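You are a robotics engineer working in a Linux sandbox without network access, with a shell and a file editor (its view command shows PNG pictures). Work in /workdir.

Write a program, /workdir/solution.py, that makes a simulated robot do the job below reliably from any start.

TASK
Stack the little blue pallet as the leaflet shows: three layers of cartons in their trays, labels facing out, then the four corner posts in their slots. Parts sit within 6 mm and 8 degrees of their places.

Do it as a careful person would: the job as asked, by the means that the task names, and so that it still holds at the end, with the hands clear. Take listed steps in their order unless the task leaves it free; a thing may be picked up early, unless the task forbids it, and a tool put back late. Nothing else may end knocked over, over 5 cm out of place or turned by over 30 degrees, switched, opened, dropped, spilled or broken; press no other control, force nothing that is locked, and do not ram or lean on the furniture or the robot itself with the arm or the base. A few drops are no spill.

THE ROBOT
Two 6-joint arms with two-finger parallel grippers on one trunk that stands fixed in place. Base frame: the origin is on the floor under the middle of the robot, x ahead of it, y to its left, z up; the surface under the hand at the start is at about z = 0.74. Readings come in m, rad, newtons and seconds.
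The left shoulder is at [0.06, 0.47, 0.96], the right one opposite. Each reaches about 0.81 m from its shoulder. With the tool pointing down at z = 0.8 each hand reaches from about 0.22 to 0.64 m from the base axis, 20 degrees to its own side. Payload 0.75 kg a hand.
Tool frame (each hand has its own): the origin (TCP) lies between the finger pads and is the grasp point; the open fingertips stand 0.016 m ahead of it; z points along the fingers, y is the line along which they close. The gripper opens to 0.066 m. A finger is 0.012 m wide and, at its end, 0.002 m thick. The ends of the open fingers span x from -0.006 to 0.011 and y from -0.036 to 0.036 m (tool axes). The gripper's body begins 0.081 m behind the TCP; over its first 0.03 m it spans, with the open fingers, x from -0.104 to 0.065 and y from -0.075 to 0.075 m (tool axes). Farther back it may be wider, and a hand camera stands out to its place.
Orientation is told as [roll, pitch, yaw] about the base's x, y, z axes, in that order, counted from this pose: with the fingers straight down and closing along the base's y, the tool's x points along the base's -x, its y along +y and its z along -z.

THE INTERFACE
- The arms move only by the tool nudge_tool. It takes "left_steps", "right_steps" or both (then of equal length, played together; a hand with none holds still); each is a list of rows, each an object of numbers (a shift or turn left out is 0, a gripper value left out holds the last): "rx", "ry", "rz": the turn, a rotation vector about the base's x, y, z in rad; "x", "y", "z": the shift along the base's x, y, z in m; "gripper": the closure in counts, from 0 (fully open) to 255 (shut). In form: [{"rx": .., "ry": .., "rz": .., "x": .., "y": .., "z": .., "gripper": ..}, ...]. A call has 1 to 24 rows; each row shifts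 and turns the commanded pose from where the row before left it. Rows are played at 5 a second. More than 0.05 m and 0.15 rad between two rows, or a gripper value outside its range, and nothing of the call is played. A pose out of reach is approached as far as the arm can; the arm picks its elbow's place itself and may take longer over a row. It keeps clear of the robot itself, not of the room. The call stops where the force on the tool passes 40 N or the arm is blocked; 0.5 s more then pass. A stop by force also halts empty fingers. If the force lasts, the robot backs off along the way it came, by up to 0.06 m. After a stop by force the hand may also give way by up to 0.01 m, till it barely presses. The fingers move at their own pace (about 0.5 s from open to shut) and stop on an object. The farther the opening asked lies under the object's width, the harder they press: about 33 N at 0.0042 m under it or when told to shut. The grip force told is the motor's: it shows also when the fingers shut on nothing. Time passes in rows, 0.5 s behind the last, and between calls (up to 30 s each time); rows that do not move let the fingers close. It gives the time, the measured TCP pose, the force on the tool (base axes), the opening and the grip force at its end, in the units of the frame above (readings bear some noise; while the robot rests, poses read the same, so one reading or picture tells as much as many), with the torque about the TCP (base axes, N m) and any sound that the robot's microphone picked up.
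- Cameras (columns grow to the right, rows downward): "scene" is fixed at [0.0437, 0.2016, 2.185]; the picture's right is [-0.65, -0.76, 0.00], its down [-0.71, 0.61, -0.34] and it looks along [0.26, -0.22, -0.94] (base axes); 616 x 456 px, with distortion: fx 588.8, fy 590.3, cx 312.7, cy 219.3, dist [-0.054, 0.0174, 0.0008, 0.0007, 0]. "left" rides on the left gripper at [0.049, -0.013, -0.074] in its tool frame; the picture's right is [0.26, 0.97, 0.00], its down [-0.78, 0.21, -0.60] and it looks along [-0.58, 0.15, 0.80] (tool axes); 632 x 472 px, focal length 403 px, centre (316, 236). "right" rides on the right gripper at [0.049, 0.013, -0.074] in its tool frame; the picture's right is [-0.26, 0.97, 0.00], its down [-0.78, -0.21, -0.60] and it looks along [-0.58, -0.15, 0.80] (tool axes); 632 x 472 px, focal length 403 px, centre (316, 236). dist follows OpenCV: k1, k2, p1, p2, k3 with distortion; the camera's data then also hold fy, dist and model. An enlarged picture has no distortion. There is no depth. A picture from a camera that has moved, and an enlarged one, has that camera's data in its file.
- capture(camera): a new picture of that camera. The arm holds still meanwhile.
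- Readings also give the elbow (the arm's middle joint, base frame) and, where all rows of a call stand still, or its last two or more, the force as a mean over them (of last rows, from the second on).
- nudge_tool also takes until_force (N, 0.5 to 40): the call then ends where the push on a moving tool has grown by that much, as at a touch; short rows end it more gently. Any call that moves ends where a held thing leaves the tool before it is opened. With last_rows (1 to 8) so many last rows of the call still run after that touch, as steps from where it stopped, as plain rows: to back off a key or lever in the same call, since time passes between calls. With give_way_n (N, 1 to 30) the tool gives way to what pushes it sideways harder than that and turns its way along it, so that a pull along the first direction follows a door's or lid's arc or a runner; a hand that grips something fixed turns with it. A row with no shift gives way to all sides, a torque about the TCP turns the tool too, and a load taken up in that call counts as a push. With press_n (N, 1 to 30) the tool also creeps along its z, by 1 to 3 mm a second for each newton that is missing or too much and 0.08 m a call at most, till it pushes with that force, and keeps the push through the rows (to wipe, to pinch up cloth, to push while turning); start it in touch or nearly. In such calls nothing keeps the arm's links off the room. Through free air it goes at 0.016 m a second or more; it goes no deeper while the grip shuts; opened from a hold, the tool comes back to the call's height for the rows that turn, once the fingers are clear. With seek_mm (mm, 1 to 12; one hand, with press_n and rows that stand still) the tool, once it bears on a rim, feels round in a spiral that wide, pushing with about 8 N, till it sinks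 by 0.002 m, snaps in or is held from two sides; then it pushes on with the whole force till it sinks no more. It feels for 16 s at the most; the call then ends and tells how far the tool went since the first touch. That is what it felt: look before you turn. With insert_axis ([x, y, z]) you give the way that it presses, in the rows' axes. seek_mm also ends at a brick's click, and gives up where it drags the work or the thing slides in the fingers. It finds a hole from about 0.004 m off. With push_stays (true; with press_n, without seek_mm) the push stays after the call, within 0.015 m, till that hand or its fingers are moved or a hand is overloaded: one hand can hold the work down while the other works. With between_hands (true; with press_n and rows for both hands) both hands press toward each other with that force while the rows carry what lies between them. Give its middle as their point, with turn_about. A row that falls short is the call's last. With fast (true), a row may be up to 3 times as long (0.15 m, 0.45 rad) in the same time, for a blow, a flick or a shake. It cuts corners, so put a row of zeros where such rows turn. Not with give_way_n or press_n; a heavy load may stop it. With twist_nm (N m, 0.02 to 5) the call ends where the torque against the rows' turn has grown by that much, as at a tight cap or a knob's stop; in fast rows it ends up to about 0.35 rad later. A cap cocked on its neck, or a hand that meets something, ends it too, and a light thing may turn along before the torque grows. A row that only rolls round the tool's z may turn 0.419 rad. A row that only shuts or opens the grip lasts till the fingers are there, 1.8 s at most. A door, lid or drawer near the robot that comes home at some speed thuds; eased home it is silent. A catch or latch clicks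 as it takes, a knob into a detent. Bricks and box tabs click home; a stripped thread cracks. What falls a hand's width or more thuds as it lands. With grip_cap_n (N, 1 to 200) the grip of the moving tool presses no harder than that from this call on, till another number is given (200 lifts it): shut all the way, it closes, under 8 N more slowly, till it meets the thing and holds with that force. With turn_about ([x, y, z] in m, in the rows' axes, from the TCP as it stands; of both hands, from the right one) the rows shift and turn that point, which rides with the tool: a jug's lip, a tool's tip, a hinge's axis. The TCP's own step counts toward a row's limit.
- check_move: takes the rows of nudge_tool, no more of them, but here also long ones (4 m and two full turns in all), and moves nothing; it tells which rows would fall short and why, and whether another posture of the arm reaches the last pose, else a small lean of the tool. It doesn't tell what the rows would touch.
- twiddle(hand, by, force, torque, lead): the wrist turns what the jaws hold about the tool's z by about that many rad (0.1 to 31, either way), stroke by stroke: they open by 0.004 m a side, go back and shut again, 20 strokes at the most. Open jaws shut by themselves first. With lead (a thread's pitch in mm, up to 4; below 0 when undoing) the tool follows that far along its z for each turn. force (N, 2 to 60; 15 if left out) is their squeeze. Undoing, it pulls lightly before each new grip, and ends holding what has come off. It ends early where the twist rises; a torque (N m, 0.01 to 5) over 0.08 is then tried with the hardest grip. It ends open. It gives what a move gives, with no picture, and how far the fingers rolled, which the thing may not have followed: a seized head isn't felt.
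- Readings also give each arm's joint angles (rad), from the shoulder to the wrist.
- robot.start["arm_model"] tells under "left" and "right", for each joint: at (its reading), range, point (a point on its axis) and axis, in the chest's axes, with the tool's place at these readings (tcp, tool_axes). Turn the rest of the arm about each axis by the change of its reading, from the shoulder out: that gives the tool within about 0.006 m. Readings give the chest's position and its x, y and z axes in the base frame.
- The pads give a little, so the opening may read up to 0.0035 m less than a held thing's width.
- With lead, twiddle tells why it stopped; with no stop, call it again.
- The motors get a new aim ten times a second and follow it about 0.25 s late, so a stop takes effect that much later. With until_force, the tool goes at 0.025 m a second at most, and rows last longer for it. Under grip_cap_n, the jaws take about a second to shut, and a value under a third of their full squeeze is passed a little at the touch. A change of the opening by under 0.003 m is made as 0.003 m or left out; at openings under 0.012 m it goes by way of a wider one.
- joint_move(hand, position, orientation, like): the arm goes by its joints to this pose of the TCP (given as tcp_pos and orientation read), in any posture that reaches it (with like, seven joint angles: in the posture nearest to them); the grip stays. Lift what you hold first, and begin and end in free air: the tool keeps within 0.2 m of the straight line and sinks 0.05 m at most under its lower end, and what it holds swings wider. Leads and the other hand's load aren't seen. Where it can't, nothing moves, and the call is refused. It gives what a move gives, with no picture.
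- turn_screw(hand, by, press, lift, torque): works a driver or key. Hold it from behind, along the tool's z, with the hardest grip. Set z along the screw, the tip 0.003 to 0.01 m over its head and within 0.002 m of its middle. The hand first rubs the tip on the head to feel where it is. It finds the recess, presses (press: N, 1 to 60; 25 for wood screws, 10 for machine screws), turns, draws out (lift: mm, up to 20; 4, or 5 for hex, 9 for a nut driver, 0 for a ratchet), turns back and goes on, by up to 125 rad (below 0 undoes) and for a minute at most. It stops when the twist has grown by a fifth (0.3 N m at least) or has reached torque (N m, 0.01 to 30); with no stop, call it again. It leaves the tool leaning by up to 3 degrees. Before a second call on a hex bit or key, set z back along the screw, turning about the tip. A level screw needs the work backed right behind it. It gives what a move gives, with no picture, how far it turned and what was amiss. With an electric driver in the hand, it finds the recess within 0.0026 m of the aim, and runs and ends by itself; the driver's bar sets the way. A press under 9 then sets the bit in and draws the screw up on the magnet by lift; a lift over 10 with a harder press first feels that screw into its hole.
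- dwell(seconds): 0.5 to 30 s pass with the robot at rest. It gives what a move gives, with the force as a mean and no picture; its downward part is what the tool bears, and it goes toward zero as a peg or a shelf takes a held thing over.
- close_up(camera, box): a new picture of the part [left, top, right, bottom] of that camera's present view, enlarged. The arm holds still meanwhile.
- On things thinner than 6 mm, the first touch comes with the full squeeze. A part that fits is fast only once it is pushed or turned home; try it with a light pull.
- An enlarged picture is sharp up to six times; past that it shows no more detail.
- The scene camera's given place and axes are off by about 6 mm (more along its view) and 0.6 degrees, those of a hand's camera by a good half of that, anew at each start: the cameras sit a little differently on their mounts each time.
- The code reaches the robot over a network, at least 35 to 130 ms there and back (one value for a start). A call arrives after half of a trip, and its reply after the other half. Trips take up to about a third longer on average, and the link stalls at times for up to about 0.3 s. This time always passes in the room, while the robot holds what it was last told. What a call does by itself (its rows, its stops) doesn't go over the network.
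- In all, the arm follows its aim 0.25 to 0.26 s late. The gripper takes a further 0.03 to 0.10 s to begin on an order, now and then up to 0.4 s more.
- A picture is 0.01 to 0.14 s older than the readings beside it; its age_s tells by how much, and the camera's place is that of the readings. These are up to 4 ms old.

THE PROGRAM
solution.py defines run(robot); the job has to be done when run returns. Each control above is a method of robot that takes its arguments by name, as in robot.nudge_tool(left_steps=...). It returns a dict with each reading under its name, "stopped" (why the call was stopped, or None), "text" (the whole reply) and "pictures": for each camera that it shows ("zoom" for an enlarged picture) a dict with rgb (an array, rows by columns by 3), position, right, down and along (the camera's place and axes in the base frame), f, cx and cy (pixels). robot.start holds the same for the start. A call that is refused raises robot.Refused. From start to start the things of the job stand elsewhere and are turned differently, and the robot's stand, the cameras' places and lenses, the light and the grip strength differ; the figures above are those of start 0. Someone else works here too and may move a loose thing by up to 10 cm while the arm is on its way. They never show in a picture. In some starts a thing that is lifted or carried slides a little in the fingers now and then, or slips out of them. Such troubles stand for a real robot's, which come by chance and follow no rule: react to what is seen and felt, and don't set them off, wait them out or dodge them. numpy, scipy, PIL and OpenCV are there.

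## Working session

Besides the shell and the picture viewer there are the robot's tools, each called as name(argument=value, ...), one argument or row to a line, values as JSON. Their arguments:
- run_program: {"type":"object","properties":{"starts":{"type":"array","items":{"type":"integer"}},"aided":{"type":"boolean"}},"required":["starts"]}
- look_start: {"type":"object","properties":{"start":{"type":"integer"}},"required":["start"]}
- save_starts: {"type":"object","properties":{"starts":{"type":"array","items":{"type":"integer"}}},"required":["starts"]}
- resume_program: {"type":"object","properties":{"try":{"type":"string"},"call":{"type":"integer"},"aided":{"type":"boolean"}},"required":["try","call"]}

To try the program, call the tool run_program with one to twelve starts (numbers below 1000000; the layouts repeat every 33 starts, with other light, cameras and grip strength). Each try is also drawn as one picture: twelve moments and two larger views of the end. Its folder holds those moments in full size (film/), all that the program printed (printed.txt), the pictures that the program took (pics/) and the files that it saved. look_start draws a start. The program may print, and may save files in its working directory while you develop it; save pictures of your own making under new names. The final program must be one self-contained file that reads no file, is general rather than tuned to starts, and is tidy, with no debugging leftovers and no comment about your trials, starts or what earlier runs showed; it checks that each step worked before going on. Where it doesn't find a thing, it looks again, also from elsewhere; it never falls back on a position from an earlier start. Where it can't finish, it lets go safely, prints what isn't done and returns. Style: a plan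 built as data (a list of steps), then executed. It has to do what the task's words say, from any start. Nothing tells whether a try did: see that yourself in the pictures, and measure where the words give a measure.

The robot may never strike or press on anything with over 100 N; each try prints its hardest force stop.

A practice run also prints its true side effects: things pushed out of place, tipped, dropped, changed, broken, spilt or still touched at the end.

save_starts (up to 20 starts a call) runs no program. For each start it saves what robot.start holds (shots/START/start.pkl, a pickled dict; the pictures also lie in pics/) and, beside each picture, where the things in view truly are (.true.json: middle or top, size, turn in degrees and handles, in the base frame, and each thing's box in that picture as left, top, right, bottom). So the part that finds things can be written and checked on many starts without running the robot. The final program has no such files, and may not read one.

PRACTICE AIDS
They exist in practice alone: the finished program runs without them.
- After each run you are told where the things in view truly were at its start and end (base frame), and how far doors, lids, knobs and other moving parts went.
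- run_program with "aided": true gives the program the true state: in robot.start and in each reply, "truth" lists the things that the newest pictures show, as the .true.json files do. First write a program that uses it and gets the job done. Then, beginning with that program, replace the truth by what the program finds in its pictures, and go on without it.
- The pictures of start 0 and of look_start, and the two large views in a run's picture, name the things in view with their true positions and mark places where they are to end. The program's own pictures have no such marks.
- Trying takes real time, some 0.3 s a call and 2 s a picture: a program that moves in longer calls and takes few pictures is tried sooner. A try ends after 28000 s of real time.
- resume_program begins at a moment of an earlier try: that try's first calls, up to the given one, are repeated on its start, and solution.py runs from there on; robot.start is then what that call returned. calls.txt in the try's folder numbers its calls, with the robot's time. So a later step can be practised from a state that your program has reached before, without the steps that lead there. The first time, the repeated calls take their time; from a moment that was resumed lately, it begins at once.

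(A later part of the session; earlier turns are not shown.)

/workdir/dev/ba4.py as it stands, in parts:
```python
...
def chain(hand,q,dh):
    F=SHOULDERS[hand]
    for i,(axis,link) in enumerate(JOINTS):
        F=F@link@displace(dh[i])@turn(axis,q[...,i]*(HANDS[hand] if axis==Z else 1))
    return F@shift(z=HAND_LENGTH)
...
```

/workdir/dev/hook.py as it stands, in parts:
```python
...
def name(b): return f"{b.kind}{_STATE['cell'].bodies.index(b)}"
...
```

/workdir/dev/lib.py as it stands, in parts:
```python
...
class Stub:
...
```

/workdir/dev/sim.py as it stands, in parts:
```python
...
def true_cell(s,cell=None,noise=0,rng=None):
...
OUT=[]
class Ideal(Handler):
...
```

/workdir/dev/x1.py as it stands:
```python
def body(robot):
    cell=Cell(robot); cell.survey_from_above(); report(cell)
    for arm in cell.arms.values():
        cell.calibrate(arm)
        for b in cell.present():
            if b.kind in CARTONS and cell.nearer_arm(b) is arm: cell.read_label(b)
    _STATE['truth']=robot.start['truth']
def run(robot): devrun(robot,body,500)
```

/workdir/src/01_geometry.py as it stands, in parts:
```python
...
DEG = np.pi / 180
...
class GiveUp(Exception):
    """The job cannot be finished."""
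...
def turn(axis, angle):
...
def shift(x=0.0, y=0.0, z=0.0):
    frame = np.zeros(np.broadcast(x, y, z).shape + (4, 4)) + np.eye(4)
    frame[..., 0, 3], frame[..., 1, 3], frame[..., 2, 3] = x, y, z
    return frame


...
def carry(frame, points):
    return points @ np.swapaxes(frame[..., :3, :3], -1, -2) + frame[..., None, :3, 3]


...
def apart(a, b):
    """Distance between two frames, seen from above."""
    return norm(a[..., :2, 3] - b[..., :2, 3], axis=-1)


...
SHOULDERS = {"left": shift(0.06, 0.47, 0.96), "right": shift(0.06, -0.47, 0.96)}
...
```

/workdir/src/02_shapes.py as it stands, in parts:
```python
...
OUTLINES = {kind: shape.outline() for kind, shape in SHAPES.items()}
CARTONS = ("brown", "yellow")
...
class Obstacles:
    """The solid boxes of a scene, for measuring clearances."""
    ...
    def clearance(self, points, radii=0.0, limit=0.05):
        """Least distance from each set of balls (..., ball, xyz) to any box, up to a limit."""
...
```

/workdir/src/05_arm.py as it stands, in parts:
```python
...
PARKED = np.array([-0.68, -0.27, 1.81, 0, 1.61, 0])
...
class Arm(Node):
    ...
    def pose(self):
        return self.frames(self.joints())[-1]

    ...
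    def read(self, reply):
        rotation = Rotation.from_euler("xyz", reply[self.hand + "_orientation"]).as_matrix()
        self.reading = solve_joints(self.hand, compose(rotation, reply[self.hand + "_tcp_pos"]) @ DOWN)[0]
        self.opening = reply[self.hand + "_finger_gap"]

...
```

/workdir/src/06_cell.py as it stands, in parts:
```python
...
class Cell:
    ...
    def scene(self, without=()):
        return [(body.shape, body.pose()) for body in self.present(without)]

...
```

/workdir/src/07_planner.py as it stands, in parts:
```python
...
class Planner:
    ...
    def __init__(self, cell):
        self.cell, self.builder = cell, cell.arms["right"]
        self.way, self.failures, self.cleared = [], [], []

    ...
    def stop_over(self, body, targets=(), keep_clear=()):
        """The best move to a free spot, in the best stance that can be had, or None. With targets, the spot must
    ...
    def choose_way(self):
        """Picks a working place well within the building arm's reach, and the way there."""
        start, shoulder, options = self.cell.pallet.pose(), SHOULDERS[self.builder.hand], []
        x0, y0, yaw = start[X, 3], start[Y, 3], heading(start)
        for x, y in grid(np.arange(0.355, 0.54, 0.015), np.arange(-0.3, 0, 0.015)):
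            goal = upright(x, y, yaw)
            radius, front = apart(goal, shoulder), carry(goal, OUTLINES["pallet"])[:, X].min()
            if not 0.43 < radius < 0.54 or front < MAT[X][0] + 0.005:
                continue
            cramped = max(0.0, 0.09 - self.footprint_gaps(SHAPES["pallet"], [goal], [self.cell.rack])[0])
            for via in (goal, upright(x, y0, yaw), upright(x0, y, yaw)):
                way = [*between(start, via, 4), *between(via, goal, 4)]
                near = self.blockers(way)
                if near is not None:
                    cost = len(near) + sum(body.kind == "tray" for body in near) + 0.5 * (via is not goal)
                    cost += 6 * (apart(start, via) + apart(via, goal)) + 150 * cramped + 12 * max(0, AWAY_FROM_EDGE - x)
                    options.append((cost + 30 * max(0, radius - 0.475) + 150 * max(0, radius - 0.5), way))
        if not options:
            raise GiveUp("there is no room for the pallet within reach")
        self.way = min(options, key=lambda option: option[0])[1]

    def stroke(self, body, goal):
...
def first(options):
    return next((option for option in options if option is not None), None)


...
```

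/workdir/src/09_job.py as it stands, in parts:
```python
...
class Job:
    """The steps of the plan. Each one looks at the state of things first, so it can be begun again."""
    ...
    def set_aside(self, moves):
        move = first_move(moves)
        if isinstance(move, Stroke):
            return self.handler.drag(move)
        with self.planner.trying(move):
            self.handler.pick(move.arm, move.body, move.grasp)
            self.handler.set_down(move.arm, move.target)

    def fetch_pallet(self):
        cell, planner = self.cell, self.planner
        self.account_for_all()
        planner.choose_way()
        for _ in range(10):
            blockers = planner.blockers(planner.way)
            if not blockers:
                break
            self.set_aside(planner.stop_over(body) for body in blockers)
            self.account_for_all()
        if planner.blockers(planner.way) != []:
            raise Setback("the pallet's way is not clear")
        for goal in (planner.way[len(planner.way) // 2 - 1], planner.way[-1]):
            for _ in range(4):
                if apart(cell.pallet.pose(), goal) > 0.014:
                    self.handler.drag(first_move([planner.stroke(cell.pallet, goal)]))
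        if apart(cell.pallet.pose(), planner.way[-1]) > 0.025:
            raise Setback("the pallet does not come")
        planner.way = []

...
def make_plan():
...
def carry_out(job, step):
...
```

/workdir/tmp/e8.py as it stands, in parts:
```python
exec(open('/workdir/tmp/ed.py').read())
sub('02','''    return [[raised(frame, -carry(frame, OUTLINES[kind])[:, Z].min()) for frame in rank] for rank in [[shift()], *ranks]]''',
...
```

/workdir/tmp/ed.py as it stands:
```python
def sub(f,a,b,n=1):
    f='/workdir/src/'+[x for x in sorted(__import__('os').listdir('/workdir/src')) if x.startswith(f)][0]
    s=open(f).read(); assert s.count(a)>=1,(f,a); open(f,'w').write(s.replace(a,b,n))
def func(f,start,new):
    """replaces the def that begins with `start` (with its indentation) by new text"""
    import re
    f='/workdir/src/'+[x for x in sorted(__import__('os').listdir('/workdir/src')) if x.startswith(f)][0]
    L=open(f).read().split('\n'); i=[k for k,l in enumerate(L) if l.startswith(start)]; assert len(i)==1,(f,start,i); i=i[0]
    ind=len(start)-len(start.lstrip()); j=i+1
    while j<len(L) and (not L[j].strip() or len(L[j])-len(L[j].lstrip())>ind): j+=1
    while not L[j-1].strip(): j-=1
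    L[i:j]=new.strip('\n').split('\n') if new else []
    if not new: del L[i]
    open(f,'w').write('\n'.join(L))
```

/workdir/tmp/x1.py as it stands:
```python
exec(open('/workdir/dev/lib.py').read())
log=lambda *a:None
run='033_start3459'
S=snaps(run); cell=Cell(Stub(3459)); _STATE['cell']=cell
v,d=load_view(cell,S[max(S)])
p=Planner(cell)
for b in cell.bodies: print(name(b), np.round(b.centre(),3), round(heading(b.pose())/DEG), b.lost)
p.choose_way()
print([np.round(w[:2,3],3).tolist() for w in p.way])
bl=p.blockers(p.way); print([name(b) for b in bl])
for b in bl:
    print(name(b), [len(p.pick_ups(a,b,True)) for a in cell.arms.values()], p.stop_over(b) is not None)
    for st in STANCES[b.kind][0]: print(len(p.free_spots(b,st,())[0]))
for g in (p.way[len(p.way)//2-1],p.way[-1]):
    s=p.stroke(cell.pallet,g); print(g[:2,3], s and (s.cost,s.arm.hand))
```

View /workdir/runs/033_start3175/film.png

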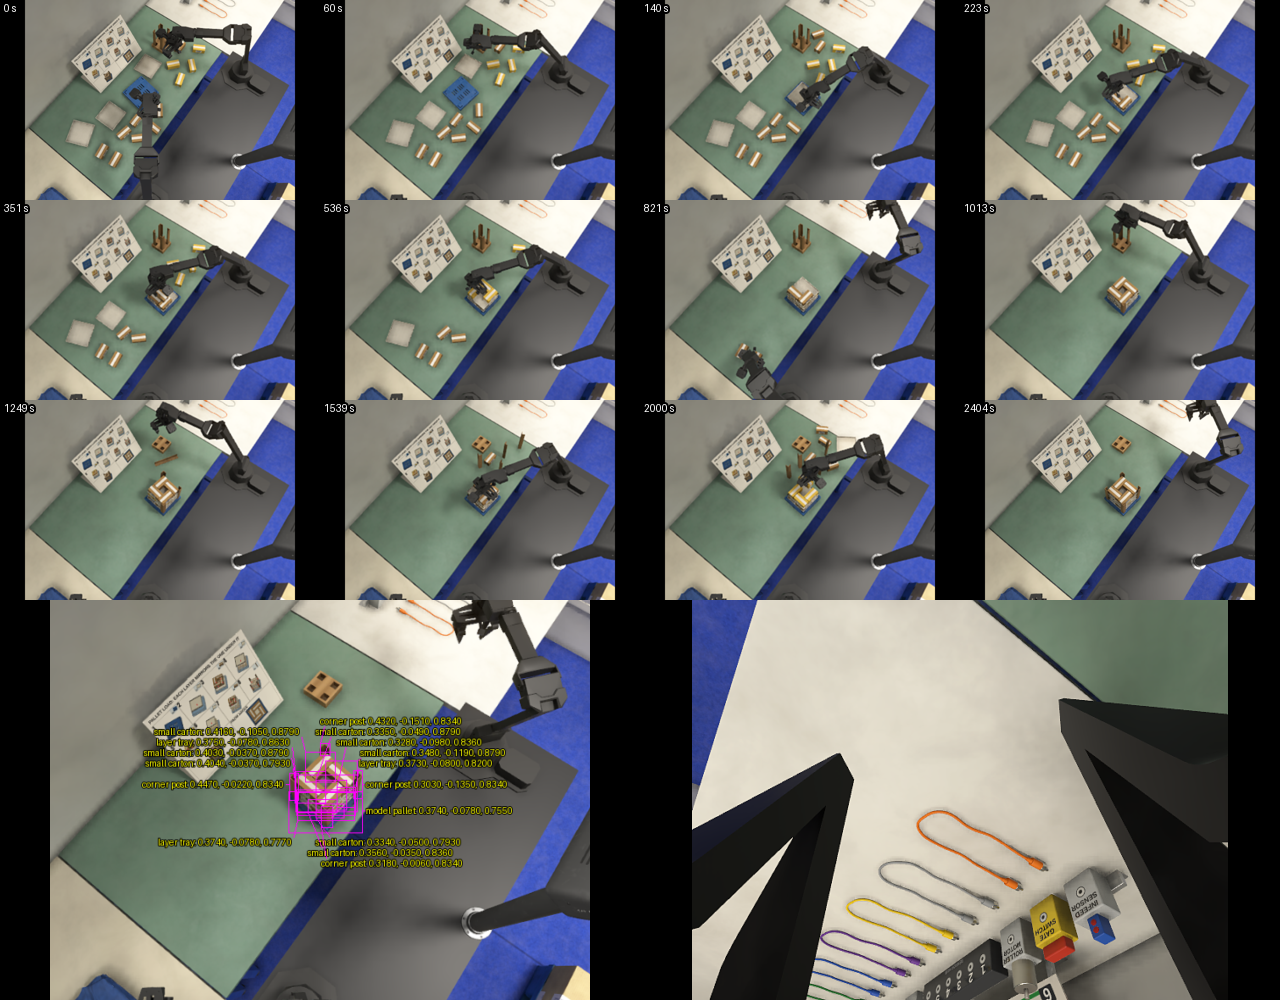

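```bash
cd /workdir; cat dev/sim.py; cat dev/simall.sh; cat src/04z_finder.py
```

```text
# offline: run the real job logic on true layouts with ideal handling, without the robot
exec(open('/workdir/dev/lib.py').read())
racks=pickle.load(open('/workdir/tmp/racks.pkl','rb'))
def true_cell(s,cell=None,noise=0,rng=None):
    cell=cell or Cell(Stub(s)); _STATE['cell']=cell
    L={}
    for t in layout(s): L[(t['name'],round(t['centre'][0],2),round(t['centre'][1],2))]=t
    v=View(undistorted(cell.scene_picture),cell.overhead); v.classify(v.mat_tint())
    C=[t for t in L.values() if 'carton' in t['name']]; ys=[]
    G=v.detect('pallet')+v.detect('tray')+v.detect('brown')+v.detect('yellow'); pairs=[]
    for g in G:
        t=min(L.values(),key=lambda t:norm(t['centre'][:2]-g[:2,3])); pairs.append(g[:2,3]-t['centre'][:2])
    off=np.median(pairs,0)
    for t in C:
        P=carry(upright(*(t['centre'][:2]+off),t['yaw']*DEG),grid((-30,-15,0,15,30),(-15,-9,9,15),(40,))*MM); px=v.project(P)[0]
        y,b=v.lookup(v.colours['yellow'],px).sum(),v.lookup(v.colours['brown'],px).sum(); ys.append((y-b)/(y+b+2)-t['centre'][1])
    yel=set(np.argsort(ys)[-4:])
    for t in L.values():
        kind='pallet' if 'pallet' in t['name'] else 'tray' if 'tray' in t['name'] else 'yellow' if C.index(t) in yel else 'brown'
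        b=[b for b in cell.missing() if b.kind==kind]
        if not b: print('extra',t); continue
        b=b[0]; b.lost=False; b.local=upright(*t['centre'][:2],t['yaw']*DEG); b.label=-3; b.colour=3
    for b,k in((cell.rack,'rack'),(cell.leaflet,'leaflet')):
        b.local=flattened(racks[s%33][k]); b.lost=False
    if cell.leaflet.local[0,3]<.5: cell.leaflet.local=upright(.71,0.03,0)
    return cell
def tag(arm,b,g): return f"{arm.hand[0]}{name(b)[0]}{name(b)[-2:].lstrip('wnyt')}{'R' if g.rough else ''}"
OUT=[]
class Ideal(Handler):
    def pick(s,arm,b,g):
        s.tag=tag(arm,b,g); arm.grasp=g; arm.reading=arm.reach(b.pose()@g.tool@STAND_OFF); b.attach(arm,inverse(g.square),np.zeros(6)); arm.held=b
    def put(s,arm,parent,pose,mark):
        b=arm.held; arm.held=None; b.attach(parent,pose if parent is None else inverse(parent.pose())@pose,np.zeros(6)); OUT.append(mark+s.tag); arm.reading=PARKED
    def set_down(s,arm,spot): s.put(arm,None,spot,'~')
    def stack_tray(s,arm,sup,seat): s.put(arm,sup,s.cell.pallet.pose()@seat,'')
    stack_carton=insert_post=stack_tray
    def drag(s,st):
        d=(st.tools[-1]-st.tools[0])[:3,3]; d*=1-.006/norm(d); st.body.local=shift(*d)@st.body.local
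        OUT.append(f"DRAG-{st.arm.hand[0]}-{name(st.body)}({norm(d)*1000:.0f}mm,side{abs(d@st.body.local[:3,1])/norm(d):.1f},tilt{lean(st.tools[0]@DOWN)/DEG:.0f})" if st.body.kind!='pallet' else '>')
def simulate(s,prepare=None):
    t0=time.time(); OUT.clear(); plan=make_plan(); job=Job(Stub(s),[p.slot for p in plan if p.slot]); cell=true_cell(s,job.cell)
    job.handler=Ideal(cell,job.planner); job.account_for_all=lambda:0; cell.survey_stack=lambda a:0
    for a in cell.arms.values(): a.reading=PARKED
    if prepare: prepare(cell)
    try:
        for p in plan[1:-1]: p.action(job,*[p.slot]*(p.slot is not None))
    except (Setback,GiveUp) as e: OUT.append(f'STUCK {p.name}: {e}')
    g=cell.pallet.pose(); print(s,'lost%d'%len(cell.missing()),'r%.3f'%apart(g,SHOULDERS['right']),*[o for o in OUT if o[0] in '~>DSl' or 'R' in o],'n',len(OUT),'t%.0f'%(time.time()-t0),flush=True)
    return job
if __name__=='__main__':
    for s in eval(sys.argv[1]): simulate(s)
#!/bin/bash
cd /workdir; timeout 550 python dev/sim.py "range(0,33,2)" > tmp/sa.txt 2>&1 &
timeout 550 python dev/sim.py "range(1,33,2)" > tmp/sb.txt 2>&1; wait; cat tmp/sa.txt tmp/sb.txt | sort -n


# ---------------------------------------------------------------- finding a part in any attitude

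VOXEL, VOXELS = 4 * MM, np.array([120, 120, 62])
COLOURS = {"tray": {"white": 1}, "post": {"card": 1}, **{colour: {colour: 1, "white": 0.25} for colour in CARTONS}}
ROLLS = {"tray": turn(Z, np.array([0, -8, 8]) * DEG), "post": turn(Z, np.arange(0, 360, 45) * DEG),
         **dict.fromkeys(CARTONS, turn(X, np.arange(0, 180, 30) * DEG))}


def evidence(view, kind, scene, points):
    """For points in space: 1 where a picture shows a kind's colours that the known scene does not explain,
    -1 where it shows other colours, and about 0 where it cannot tell."""
    eye, coarse = view.camera.pose()[:3, 3], np.mgrid[:view.size[Y]:2, :view.size[X]:2]
    rays = view.rays(coarse[::-1].reshape(2, -1).T)
    met, paint = cast(eye, rays, scene)
    red, yellow, _ = CHROMA @ paint.T
    ground, (low, high) = (eye + met[:, None] * rays)[:, :2], np.transpose(MAT)
    pale = (red > 0) & (yellow < 0.3) | ((ground < low) | (ground > high)).any(1)
    gain = np.full(coarse.shape[1:], -1.0)
    for colour, weight in COLOURS[kind].items():
        explained = (pale if colour == "white" else yellow > 0.3).reshape(gain.shape)
        shown = view.colours[colour][::2, ::2]
        gain = np.maximum(gain, np.where(shown, weight * (1 - 0.85 * maximum_filter(explained, 3)), -1))
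    pixels, depth = view.project(points)
    cells = tuple(np.clip(np.rint(pixels / 2).astype(int)[:, ::-1], 0, np.array(gain.shape) - 1).T)
    visible = view.shows(pixels) & (depth > 0.05) & (depth < met.reshape(gain.shape)[cells] + VOXEL)
    return maximum_filter(gain, 3)[cells] * visible


def rough_poses(views, kind, scene, last):
    """The poses near a part's last one that cover the most evidence of it, by an evolution strategy:
    one for a part that has tumbled and one for a part that has not, the better one first."""
    hub = OUTLINES[kind].mean(0)
    middle = carry(last, hub[None])[0, :2]
    corner = np.r_[middle - VOXEL * VOXELS[:2] / 2, TABLE - 2 * VOXEL]
    voxels = corner + VOXEL * np.indices(VOXELS).reshape(3, -1).T
    heat = np.mean([evidence(view, kind, scene, voxels) for view in views], 0)
    heat -= 0.5 * (voxels[:, Z] - TABLE) + 2 * norm(voxels[:, :2] - middle, axis=1) ** 2
    heat = gaussian_filter(heat.reshape(VOXELS), 0.7, mode="constant", cval=-3)
    chance = np.maximum(gaussian_filter(heat, 2), 1e-3).ravel() ** 4
    points = RANDOM.permutation(np.vstack([OUTLINES[kind] - hub, 0.6 * (OUTLINES[kind] - hub)]))[:150]
    found = []
    for places, scatter, freedom in ((RANDOM.choice(voxels, 15000, p=chance / chance.sum()), doubt(0, 0, 180, 180), 1),
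                                     (RANDOM.uniform(0, 0.17, (15000, 1)) * [0, 0, 1] + np.r_[middle, TABLE],
                                      doubt(25, 0, 4, 8), [0.5, 0.5, 0.5, 0.1, 0.1, 0.2])):
        poses = compose(last[:3, :3], places) @ displace(RANDOM.standard_normal((len(places), 6)) * scatter)
        for size in np.geomspace(1, 0.05, 14):
            cells = np.clip(np.rint((carry(poses, points) - corner) / VOXEL).astype(int), 0, VOXELS - 1)
            merit = heat[tuple(cells.T)].mean(0)
            elite = poses[np.argsort(-merit)[:100]]
            changes = displace(RANDOM.standard_normal((4000, 6)) * size * 4 * vagueness(kind) * freedom)
            poses = np.concatenate([elite, np.repeat(elite, 40, 0) @ changes])
        found.append((merit.max(), elite[0] @ shift(*-hub)))
    return [pose for merit, pose in sorted(found, key=lambda pair: -pair[0]) if merit > 0.02]


def vagueness(kind):
    """Deviations about a part's middle, each of which moves its outline by a voxel."""
    squares = OUTLINES[kind].var(0)
    return VOXEL * np.r_[np.ones(3), (squares.sum() - squares) ** -0.5]


def traced_pose(views, kind, scene, roughs):
    """Fits a part to the edges in all pictures at once, trying each roll about its axis and favouring poses that
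    rest on the table. Returns the share of its edges that the pictures bear out, and the pose."""
    shape, hub, fits = SHAPES[kind], shift(*OUTLINES[kind].mean(0)), [(0, None)]
    spread = adjoint(hub) * vagueness(kind) ** 2 @ adjoint(hub).T

    def agreement(pose):
        matches = filter(None, (view.match(shape, pose, spread / 16, scene) for view in views))
        shares = [match.share for match in matches]
        return sum(shares) / max(len(shares), 2)

    for pose in (rough @ hub @ roll @ inverse(hub) for rough in roughs for roll in ROLLS[kind]):
        pose = pose @ TURNED_OVER[kind] if pose[Z, Z] < 0 else pose
        for reach, size in ((24, 1), (18, 0.6), (12, 0.25)):
            tables = [view.edge_scores(samples, pose, reach) for view in views
                      if (samples := view.edge_samples(shape, pose, scene)) is not None]
            pose = pose @ displace(best_twist(tables, size ** 2 * spread)) if tables else pose
        rank, flat = stance_of(kind, pose, 6 * MM)
        fits.append((agreement(pose), pose))
        if rank < len(STANCES[kind]):
            fits.append((agreement(flat) + 0.1, flat))
    return max(fits, key=lambda fit: fit[0])
```

```bash
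cd /workdir; cat src/06_cell.py
```

```text
# ---------------------------------------------------------------- the cell: what is where, and how to get there

ON_TABLE = doubt(2, 0.3, 0.15, 2)
ANYWHERE = doubt(60, 0.3, 0.15, 20)
DISTURBED = doubt(4, 0.3, 0.3, 4)
SWING = np.array([3, 3, 3, 5, 5, 0]) * DEG


def post_seat(corner, inset, floor):
    return turn(Z, corner * QUARTER) @ shift(inset * MM, inset * MM, floor * MM)


def around(body, radius=0.14):
    return [(middle - radius, middle + radius) for middle in body.centre()[:2]]


def slanted_sides(arm, pose):
    """Directions from which an arm can see a thing across its corners, the easiest first."""
    toward = (SHOULDERS[arm.hand] - pose)[:3, 3]
    bearing = np.arctan2(toward[Y], toward[X])
    bearing -= wrap(bearing - heading(pose) - QUARTER / 2, QUARTER)
    return [(turn(Z, bearing + quarters * QUARTER) @ turn(Y, slant))[:3, Z]
            for quarters, slant in ((0, 0.6), (1, 0.55), (-1, 0.55), (0, 0.2))]


class Cell:
    """The arms, the cameras and the parts, with the means to look at them and travel among them."""

    def __init__(self, robot):
        self.robot, self.belief = robot, Belief()
        self.arms = {hand: Arm(self.belief, robot, hand) for hand in HANDS}
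        self.scene_picture, self.mat_tint = robot.start["pictures"]["scene"], None
        self.overhead = Node(self.belief, None, camera_pose(self.scene_picture), doubt(7, 14, 0.7, 0.7))
        self.bodies = [Body(self.belief, kind, None, shift(), ANYWHERE)
                       for kind, count in INVENTORY.items() for _ in range(count)]
        for body in self.bodies:
            body.lost = True
        self.pallet, self.leaflet, self.rack = self.bodies[:3]
        self.bodies += [Body(self.belief, "post", self.rack, post_seat(corner, 41, RACK_FLOOR), doubt(1.2, 0.5, 1, 4))
                        for corner in range(4)]

    def present(self, without=()):
        return [body for body in self.bodies if body not in without and not any(b.lost for b in body.column())]

    def missing(self):
        return [body for body in self.bodies if body.lost]

    def astray(self):
        """What has fallen or has turned up in a new place, from the top down."""
        loose = [body for body in self.present() if body.kind in STANCES and body.parent is None]
        return sorted((body for body in loose if body.strayed or body.stance()), key=lambda body: -body.centre()[Z])

    def load(self):
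        """What is on the pallet, from the top down."""
        load = [body for body in self.present([self.pallet]) if self.pallet in body.column()]
        return sorted(load, key=lambda body: -body.pose()[Z, 3])

    def bears(self, body):
        return any(other.parent is body for other in self.bodies)

    def top_layer(self):
        """The uppermost tray and its cartons."""
        trays = [body for body in self.load() if body.kind == "tray"][:1]
        return trays + [body for body in self.load() if body.parent in trays]

    def buried(self, body):
        """Whether a body lies under a tray, where it moves only with the pallet."""
        return body.kind != "post" and body in self.load() and body not in self.top_layer()

    def lose(self, body):
        """Gives up the place of a body and, unless it is the pallet or the rack, of what rests on it."""
        for other in self.bodies:
            if other.parent is body and body.kind in STANCES:
                self.lose(other)
        body.attach(None, flattened(body.pose()), ANYWHERE)
        body.lost, body.strayed, body.colour, body.label = True, True, 0.0, 0.0

    def scene(self, without=()):
        return [(body.shape, body.pose()) for body in self.present(without)]

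    def obstacles(self, without=(), extra=()):
        """What the arms must keep clear of. What is lost from sight may still be where it last was."""
        bodies = [body for body in self.bodies if body not in without and not body.in_hand()]
        return Obstacles([(body.shape, body.pose()) for body in bodies] + list(extra))

    # Seeing

    def match(self, view, body, guess=None, max_reach=60):
        spread = self.belief.spread(view.camera, body) + np.diag(doubt(0.2, 0.2, 0.15, 0.15) ** 2)
        return view.match(body.shape, body.pose(), spread, self.scene([body]), guess, max_reach)

    def accept(self, view, body, match):
        seen = inverse(view.camera.pose()) @ match.pose
        if match.surprise > 30:
            surprise = np.abs(twist_of(inverse(body.pose()) @ match.pose))
            body.loosen(surprise * (1 if body.stance() else [1, 1, 0.3, 0.3, 0.3, 1]), shift())
        temper = inverse(np.eye(6) + match.information @ np.diag(doubt(0.12, 0.15, 0.12, 0.08) ** 2))
        self.belief.update(view.camera, body, seen, temper @ match.information, temper @ match.pull)
        body.lost, body.misses = False, 0

    def vacancy(self, view, body, pose):
        return view.vacancy(body.shape, pose, self.scene([body]))

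    def measure(self, view, body, guess=None, max_reach=60, least_share=0.55, least_length=0.04, least_support=0.2):
        """Corrects the estimate by one body; False if it is plainly not there, None if that can't be told."""
        match = self.match(view, body, guess, max_reach)
        if match is None or match.surprise > 12 and self.buried(body):
            return None
        if self.vacancy(view, body, match.pose) > 0.15:
            return False
        if match.share > least_share and match.length > least_length and match.support > least_support:
            self.accept(view, body, match)
            return True
        return False if match.length > 0.1 and match.share < 0.45 else None

    def guesses(self, view, kind, area, ignored=(), least=0.68):
        """Rough poses of things of a kind on the table that no known body accounts for."""
        scene = self.scene(ignored)
        others, half = Obstacles(scene, furniture=False), SHAPES[kind].probes[0][2]
        top = np.vstack([half, half * [-1, -1, 1]])
        return [guess for guess in view.detect(kind, area, least)
                if others.clearance(carry(guess, grid((0,), (0,), (0.003,)))) > 0.012
                and view.in_sight(carry(guess, top), scene).mean() > 0.3]

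    def reconsider(self, view, body, **demands):
        """Tries whether a body has been pushed a little. The estimate changes only if the picture bears it out."""
        covariance = self.belief.covariance.copy()
        for depth, part in enumerate(body.column()):
            if part is body or not self.buried(part):
                part.loosen(DISTURBED * 0.6 ** depth)
        if self.measure(view, body, max_reach=90, **demands):
            return True
        self.belief.covariance = covariance
        return False

    def confirm(self, view, body):
        """Measures a body that matters now, allowing for a poorly known camera or a small push."""
        if self.measure(view, body, max_reach=90):
            return True
        if body.parent is None and body.shape.probes and not body.stance():
            guesses = self.guesses(view, body.kind, around(body, 0.07), [body], 0.5)
            if guesses and self.measure(view, body, body.nearest_twin(guesses[0])):
                return True
        return self.reconsider(view, body, least_share=0.7 if body.kind == "post" else 0.55)

    def review(self, view):
        """Measures what shows of the pallet and its load, allowing for a push; returns the parts found."""
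        found = []
        for body in filter(view.frames, [self.pallet, *self.load()]):
            outcome = self.measure(view, body, max_reach=50)
            if outcome is False and (body is self.pallet or not self.bears(body) and not self.buried(body)):
                outcome = self.reconsider(view, body, least_share=0.72, least_length=0.1)
            found += [body] * bool(outcome)
        return found

    def remeasure(self, view, done=()):
        """Measures everything else that the picture shows, and reads the labels in it."""
        eye, measured = view.camera.pose()[:3, 3], list(done)
        for body in sorted(self.present(done), key=lambda b: (b is not self.pallet, norm(b.centre() - eye))):
            if view.frames(body) and not body.in_hand():
                outcome = self.measure(view, body, max_reach=16)
                measured += [body] * bool(outcome)
                if outcome is False and body.parent is None:
                    body.misses += body.kind in ("tray", *CARTONS)
                    if body.misses > 1 or self.vacancy(view, body, body.pose()) > 0.25:
                        self.lose(body)
        for body in measured:
            self.read(view, body)

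    def read(self, view, body):
        """Gathers the evidence about a carton. One that proves to be of the other colour has to be found anew."""
        if body.kind in CARTONS:
            label, upside = view.label_evidence(body.pose(), self.scene())
            body.label, body.upside = body.label + label, body.upside + upside
            body.colour += view.colour_evidence(body.kind, body.pose(), self.scene())
            if body.upside <= -SURE and body.parent is None:
                body.turn_over()
            if body.colour <= -SURE / 2 and body.parent is None:
                self.lose(body)

    def study(self, view, done=()):
        self.remeasure(view, done)
        self.discover(view)

    def discover(self, view):
        """Looks for whatever is lost."""
        for kind in INVENTORY:
            lost = [body for body in self.missing() if body.kind == kind]
            least = 0.5 if kind == "pallet" and self.bears(self.pallet) else 0.68
            for guess in self.guesses(view, kind, MAT, least=least) if lost else []:
                body = min(lost, key=lambda b: apart(b.pose(), guess), default=None)
                if body is not None and self.adopt(view, body, guess):
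                    lost.remove(body)

    def adopt(self, view, body, guess):
        """Tries a rough pose for a lost body and keeps it if the edges agree."""
        last, best = body.pose(), None
        quarters = (0, 1) if body is self.pallet and not self.bears(body) else (0,)
        guesses = [body.nearest_twin(guess) @ turn(Z, k * QUARTER) for k in quarters]
        body.lost = False
        for guess in guesses:
            body.attach(None, guess, ANYWHERE)
            match = self.match(view, body, guess, 90)
            if match and match.support > 0.2 and match.length > 0.04 and match.share > (best.share if best else 0.62):
                best = match
        body.attach(None, last if best is None else flattened(best.pose), ANYWHERE)
        if best is None:
            body.lost = True
        else:
            self.accept(view, body, best)
            self.read(view, body)
        return not body.lost

    def overhead_view(self, area):
        whole = View(self.scene_picture, self.overhead)
        pixels = whole.project(grid(*area, (TABLE, TABLE + 0.1)))[0]
        box = np.r_[np.clip(pixels.min(0), 0, whole.size - 40), np.clip(pixels.max(0), 40, whole.size)]
        reply = self.robot.close_up(camera="scene", box=box.astype(int).tolist())
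        view = View(reply["pictures"]["zoom"], self.overhead)
        for arm in self.arms.values():
            centres, radii = arm.balls(arm.joints(), arm.opening)
            view.hide_balls(centres, radii + 0.018)
        self.mat_tint = view.mat_tint() if self.mat_tint is None else self.mat_tint
        view.classify(self.mat_tint)
        return view

    def look(self, arm, body=None):
        """Takes a picture with a hand's camera; tells whether a body is where it was thought to be."""
        view = arm.photograph()
        found = body is not None and self.confirm(view, body)
        self.study(view, [body] * found)
        return found and not body.lost

    # Travelling

    def clearance(self, arm, joints, obstacles):
        return obstacles.clearance(*arm.balls(joints, arm.opening, arm.load()))

    def ways_up(self, arm, end, obstacles, wanted):
        """Joint angles that are reached from an end of a route with the wanted clearance, and their costs.
        A load had better not be swung out toward the table's edge."""
        tool = arm.frames(end)[-1]
        vias = [(lift + 0.15 * k, np.clip(end + lift * rise, JOINT_LOW, JOINT_HIGH))
                for lift in (0.1, 0.2, 0.35, 0.55) for k, rise in enumerate(RISES)]
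        hoisted, reached = arm.solve(shift(*HOISTS.T) @ tool)
        vias += zip(0.1 + 3 * np.abs(HOISTS[reached]).sum(1), hoisted[reached])
        safe = min(tool[X, 3], AWAY_FROM_EDGE) if arm.held else -np.inf
        return [(0, end)] + [(cost + 6 * max(0, safe - arm.frames(via)[-1][X, 3]), via) for cost, via in vias
                             if self.clearance(arm, np.linspace(end, via, 7), obstacles).min() > wanted]

    def route(self, arm, goal):
        """The lowest way, straight in the joints but for a rise at either end, that keeps clear of everything."""
        obstacles, start = self.obstacles(), arm.joints()
        here, there = self.clearance(arm, np.array([start, goal]), obstacles)
        wanted, best = min(0.025, 0.8 * here, 0.8 * there), (-np.inf, None)
        ends = (self.ways_up(arm, end, obstacles, wanted) for end in (start, goal))
        for first, last in sorted(itertools.product(*ends), key=lambda pair: pair[0][0] + pair[1][0])[:400]:
            room = self.clearance(arm, np.linspace(first[1], last[1], 30), obstacles)
            margin = min(room.min() - wanted, room[4:-4].min() - min(0.025, 2 * wanted))
            best = max(best, (margin, [first[1], last[1], goal]), key=lambda pair: pair[0])
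            if margin >= 0:
                break
        if best[0] + wanted < min(0.002, wanted - 0.002) or there < -0.002:
            raise Setback(f"the {arm.hand} arm finds no clear way")
        return best[1]

    def disengage(self, arm):
        """Edges away from whatever the hand or its load is close to, in a straight line or by a swing of the joints."""
        obstacles, parts = self.obstacles(), np.linspace(0.1, 1, 7)
        if self.clearance(arm, arm.joints(), obstacles) > (0.007 if arm.held is None else 0.013):
            return
        steps = grid((0, -1, 1), (0, -1, 1), (1, 0))
        steps = 0.035 * steps[steps.any(1)] / norm(steps[steps.any(1)], axis=1, keepdims=True)
        lines, reached = arm.solve(shift(*steps.T[..., None] * parts) @ arm.pose(), FULL_STRETCH)
        swings = arm.joints() + grid(*[(0, -1, 1)] * 5, (0,))[:, None] * parts[:, None] * SWING
        swings = swings[((swings > JOINT_LOW) & (swings < JOINT_HIGH))[:, -1].all(1) & ~reached.all()]
        ways = np.concatenate([lines[reached.all(1)], swings])
        if len(ways):
            room = np.minimum(self.clearance(arm, ways, obstacles), 0.016)
            merit = room.mean(1) + 2 * room.min(1) + 0.05 * tool_pose(arm.hand, ways[:, -1])[:, Z, 3]
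            arm.follow(ways[merit.argmax()], CAREFUL)

    def travel(self, arm, goal, opening=None):
        for other in self.arms.values():
            if other is not arm:
                self.park(other)
        for _ in range(2):
            self.disengage(arm)
            arm.follow(self.route(arm, goal), BRISK, opening)
            if not arm.adrift:
                break

    def park(self, arm, posture=PARKED):
        if np.abs(arm.joints() - posture).max() > 0.15:
            self.disengage(arm)
            arm.follow(self.route(arm, posture))

    def park_both(self, posture=PARKED):
        for arm in self.arms.values():
            self.park(arm, posture)

    def viewpoint(self, arm, point, distance, sides, subject):
        """Joint angles from which a point shows between the fingers, if possible from one of some directions."""
        sight = np.array([-0.4, -0.11 * HANDS[arm.hand], 0.91])
        tools = np.array([fingers_at((0, 0, 0), *angles) for angles in
                          grid(np.arange(0, 360, 20), (-40, -20, 0, 20, 40), (-25, 0, 25)) * DEG])
        lines = tools[:, :3, :3] @ sight
        tools[:, :3, 3] = point - distance * lines - tools[:, :3, :3] @ arm.mount.local[:3, 3]
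        joints, reached = arm.solve(tools)
        astray = np.arccos(np.clip((-lines @ np.transpose([(0, 0, 1)] if sides is None else sides)).max(1), -1, 1))
        cost = astray + 0.2 * np.abs(joints - arm.joints()).max(1) + 0.3 * np.arccos(np.clip(-tools[:, 2, 2], -1, 1))
        obstacles = self.obstacles()
        scene = self.scene([arm.held, *(body for body in self.bodies if subject in body.column())])
        for k in [k for k in np.argsort(cost) if reached[k]]:
            free = cast(point - distance * lines[k], lines[k][None], scene)[0][0] > distance - 0.045
            if free and self.clearance(arm, joints[k], obstacles) > 0.035:
                return joints[k]
        return None

    def face(self, arm, point, distance, sides=None, subject=None):
        """Brings a hand's camera to look at a point, which may lie within a subject; tells whether there was a way."""
        for stretch in (1, 1.3, 1.7, 2.2):
            joints = self.viewpoint(arm, point, distance * stretch, sides, subject)
            if joints is not None:
                self.travel(arm, joints, None if arm.held else WIDE_OPEN)
                return True
        return False

    def inspect(self, arm, body, distance=0.24, sides=None):
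        return self.face(arm, body.centre(), distance, sides, body.column()[-1]) and self.look(arm, body)

    def nearer_arm(self, body):
        return self.arms["left" if body.centre()[Y] > 0 else "right"]

    # Taking stock

    def glance(self):
        self.study(self.overhead_view(((0.22, 1.0), (-0.66, 0.66))))

    def survey_from_above(self):
        for posture in (PARKED, DRAWN_IN):
            self.park_both(posture)
            self.glance()
            for middle in (0, -0.38, 0.38):
                self.study(self.overhead_view(((0.24, 0.84), (middle - 0.3, middle + 0.3))))
            if not self.missing():
                break

    def sweep(self):
        """Looks over the whole mat with the hands' cameras for as long as something is lost."""
        for distance, y, x in grid((0.4, 0.28), (-0.08, -0.3, -0.52, 0.1, 0.3, 0.5), (0.38, 0.62)):
            arm = self.arms["left" if y > 0 else "right"]
            if self.missing() and self.face(arm, np.array([x, y, TABLE]), distance):
                self.look(arm)

    def track_down(self, body):
        """Looks from above and from three sides for a part that may have tumbled."""
        views, kind = [], body.kind

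        def use(view):
            self.remeasure(view, self.review(view))
            view.freeze()
            views.append(view)
            found = rough_poses(views, kind, self.scene(), body.pose())
            return found, carry(found[0], OUTLINES[kind]).mean(0) if found else body.centre()

        self.park_both(DRAWN_IN)
        roughs, middle = use(self.overhead_view(around(body, 0.3)))
        arm = self.arms["left" if middle[Y] > 0 else "right"]
        for side in slanted_sides(arm, upright(*middle[:2], RANDOM.uniform(0, QUARTER)))[:3]:
            if self.face(arm, middle, 0.33, [side], self.pallet):
                roughs, middle = use(arm.photograph())
        share, pose = traced_pose(views, kind, self.scene(), roughs)
        if share > 0.55:
            body.attach(None, pose, ON_TABLE)
            if body.stance() == len(STANCES[kind]):
                body.loosen(0.4 * vagueness(kind), shift(*OUTLINES[kind].mean(0)))
            body.lost, body.upside = False, 0.0
            if not any(self.inspect(arm, body, distance) for distance in (0.22, 0.3) if not body.lost):
                self.lose(body)

    def search(self):
        """Looks for what is lost: near its last place, from above, in any attitude, and then all over."""
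        for body in self.missing():
            arm = self.nearer_arm(body)
            if body.lost and body.strayed and self.face(arm, np.r_[body.centre()[:2], TABLE + 0.02], 0.33):
                self.look(arm)
        if self.missing():
            self.survey_from_above()
        for body in self.missing():
            if body.lost and body.strayed and body.kind in STANCES:
                self.track_down(body)
        self.sweep()
        for body in self.bodies:
            body.searches = (body.searches + 1) * body.lost

    def calibrate(self, arm):
        """Learns an arm's errors from several views of the pallet and of the larger things on its side."""
        marks = [body for body in self.present() if body.kind in ("pallet", "tray", "rack")
                 and (body is self.pallet or self.nearer_arm(body) is arm)]
        marks.sort(key=lambda body: body is self.rack)
        if not any(self.inspect(arm, body, 0.38) for body in marks):
            return False
        for k, body in enumerate(marks + marks[:1]):
            bearing = (2.2 * k + 1.6) * HANDS[arm.hand]
            self.inspect(arm, body, 0.28, [(0.5 * np.cos(bearing), 0.5 * np.sin(bearing), 0.87)])
        return True

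    def survey_stack(self, arm):
        """Looks at the stack aslant until the pallet and the top layer have been seen; what never shows is lost."""
        wanted, seen, views = [self.pallet, *self.top_layer()], [], 0
        middle = np.mean([body.centre() for body in wanted], 0) * 0.7 + self.pallet.centre() * 0.3
        for side in slanted_sides(arm, self.pallet.pose()):
            if set(wanted) - set(seen) and self.face(arm, middle, middle[Z] - TABLE + 0.23, [side], self.pallet):
                view = arm.photograph()
                found = self.review(view)
                self.study(view, found)
                seen, views = seen + found, views + 1
        gone = set(wanted) - {part for body in seen for part in body.column()} if views > 1 else ()
        for body in [body for body in gone if body.parent not in gone]:
            self.lose(body)

    def read_label(self, carton):
        for distance, up in ((0.22, 0.7), (0.3, 0.8), (0.2, 0.55)):
            if carton.is_read() or carton.lost:
                break
            ways = (1, -1) if abs(carton.label) < SURE else (np.sign(carton.label),)
            sides = np.outer(ways, np.sqrt(1 - up ** 2) * carton.pose()[:3, Y]) + [0, 0, up]
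            self.inspect(self.nearer_arm(carton), carton, distance, sides / norm(sides, axis=1, keepdims=True))
        return carton.is_read()
```

```bash
cd /workdir; cp -r src tmp/src_v10; cat > tmp/e1.py <<'EOF'
exec(open('/workdir/tmp/ed.py').read())
sub('07','self.way, self.failures, self.cleared = [], [], []','self.way, self.failures, self.cleared, self.stuck = [], [], [], []')
sub('07','''                    options.append((cost + 30 * max(0, radius - 0.475) + 150 * max(0, radius - 0.5), way))
        if not options:
            raise GiveUp("there is no room for the pallet within reach")
        self.way = min(options, key=lambda option: option[0])[1]
''','''                    options.append((cost + 30 * max(0, radius - 0.475) + 150 * max(0, radius - 0.5), near, way))
        if not options:
            raise GiveUp("there is no room for the pallet within reach")
        for _ in range(4):
            _, near, self.way = min(options, key=lambda option: option[0] + 2 * sum(map(self.stuck.count, option[1])))
            stuck = [body for body in near if body.kind == "tray" and self.stop_over(body) is None]
            self.stuck += stuck
            if not stuck:
                break
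''')
sub('07','"""Picks a working place well within the building arm\'s reach, and the way there."""','"""Picks a working place well within the building arm\'s reach, and a way there that can be cleared."""')
sub('09','''            self.set_aside(planner.stop_over(body) for body in blockers)
''','''            move = first(map(planner.stop_over, blockers))
            planner.stuck += blockers * (move is None)
            self.set_aside(itertools.chain([move], map(planner.draw_in, blockers)))
''')
EOF
python tmp/e1.py; python tmp/x1.py | tail -6
cat > dev/simn.py <<'EOF'
# perturbed layouts, with the retry logic of the real job
exec(open('/workdir/dev/sim.py').read().split("if __name__")[0])
def jitter(seed):
    rng=np.random.default_rng(seed)
    def prep(cell):
        off=rng.normal(0,.004,2)
        for b in cell.bodies:
            if b.parent is None and not b.lost:
                b.local=shift(*(off+rng.normal(0,.0015,2)))@b.local@turn(Z,rng.normal(0,1)*DEG)
                if b.kind in CARTONS: b.label=rng.choice([-3,3])
        loose=[b for b in cell.bodies if b.kind in ('tray',*CARTONS)]
        for _ in range(50):
            b=loose[rng.integers(len(loose))]; a=rng.uniform(0,7); p=shift(*rng.uniform(.04,.1)*np.array([np.cos(a),np.sin(a)]))@b.local
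            pts=carry(p,OUTLINES[b.kind])
            if Obstacles(cell.scene([b]),furniture=False).clearance(pts)>.006 and pts[:,0].min()>.26 and np.abs(pts[:,1]).max()<.6 and pts[:,0].max()<.72:
                if seed%2: b.local=p; OUT.append('Smoved-'+name(b))
                break
    return prep
def simulate2(s,seed):
    t0=time.time(); OUT.clear(); plan=make_plan(); job=Job(Stub(s),[p.slot for p in plan if p.slot]); cell=true_cell(s,job.cell)
    job.handler=Ideal(cell,job.planner); job.account_for_all=lambda:0; cell.survey_stack=lambda a:0; job.recover=lambda:OUT.append('Setback')
    for a in cell.arms.values(): a.reading=PARKED
    jitter(seed)(cell)
    try:
        for p in plan[1:-1]: carry_out(job,p)
    except (Setback,GiveUp) as e: OUT.append(f'STUCK {p.name}: {e}')
    g=cell.pallet.pose(); print(s,seed,'r%.3f'%apart(g,SHOULDERS['right']),'stuck',len(job.planner.stuck),*[o for o in OUT if o[0] in 'DS'],'n',len(OUT),'t%.0f'%(time.time()-t0),flush=True)
    return job
if __name__=='__main__':
    for s,seed in eval(sys.argv[1]): simulate2(s,seed)
EOF
timeout 200 python dev/simn.py "[(27,k) for k in range(0,12,2)]" > tmp/sa.txt 2>&1 &
timeout 200 python dev/simn.py "[(27,k) for k in range(1,12,2)]" > tmp/sb.txt 2>&1; wait; cat tmp/sa.txt tmp/sb.txt
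```

```text
[[0.542, -0.032], [0.495, -0.032], [0.447, -0.032], [0.4, -0.032], [0.4, -0.058], [0.4, -0.084], [0.4, -0.109], [0.4, -0.135]]
['brown10']
brown10 [302, 210] True
450
[ 0.4  -0.03] (np.float64(0.5235987755982988), 'right')
[ 0.4  -0.13] (np.float64(0.6108652381980153), 'right')
27 0 r0.468 stuck 0 n 29 t9
27 2 r0.468 stuck 0 n 30 t10
27 4 r0.468 stuck 0 n 29 t9
27 6 r0.468 stuck 0 n 32 t9
27 8 r0.468 stuck 0 n 30 t9
27 10 r0.468 stuck 0 n 29 t9
27 1 r0.468 stuck 0 Smoved-yellow6 n 33 t10
27 3 r0.476 stuck 1 Smoved-tray5 n 33 t10
27 5 r0.468 stuck 0 Smoved-brown17 n 31 t9
27 7 r0.468 stuck 0 Smoved-brown17 n 30 t9
27 9 r0.468 stuck 0 Smoved-tray5 n 30 t9
27 11 r0.468 stuck 0 Smoved-yellow9 n 32 t10
```

```bash
cd /workdir; timeout 420 python dev/simn.py "[(s,100+2*s) for s in range(33)]" > tmp/sa.txt 2>&1 &
cd /workdir; timeout 420 python dev/simn.py "[(s,201+2*s) for s in range(33)]" > tmp/sb.txt 2>&1; wait; cat tmp/sa.txt tmp/sb.txt | grep -E "STUCK|Setback|DRAG|stuck [1-9]|Error|Trace"; wc -l tmp/sa.txt tmp/sb.txt
```

```text
0 100 r0.489 stuck 0 DRAG-r-yellow6(142mm,side0.9,tilt35) n 30 t12
27 154 r0.476 stuck 1 n 32 t10
0 201 r0.489 stuck 0 Smoved-brown14 DRAG-r-yellow6(142mm,side0.9,tilt35) n 33 t11
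27 255 r0.476 stuck 1 Smoved-brown15 n 32 t11
  33 tmp/sa.txt
  33 tmp/sb.txt
  66 total
```

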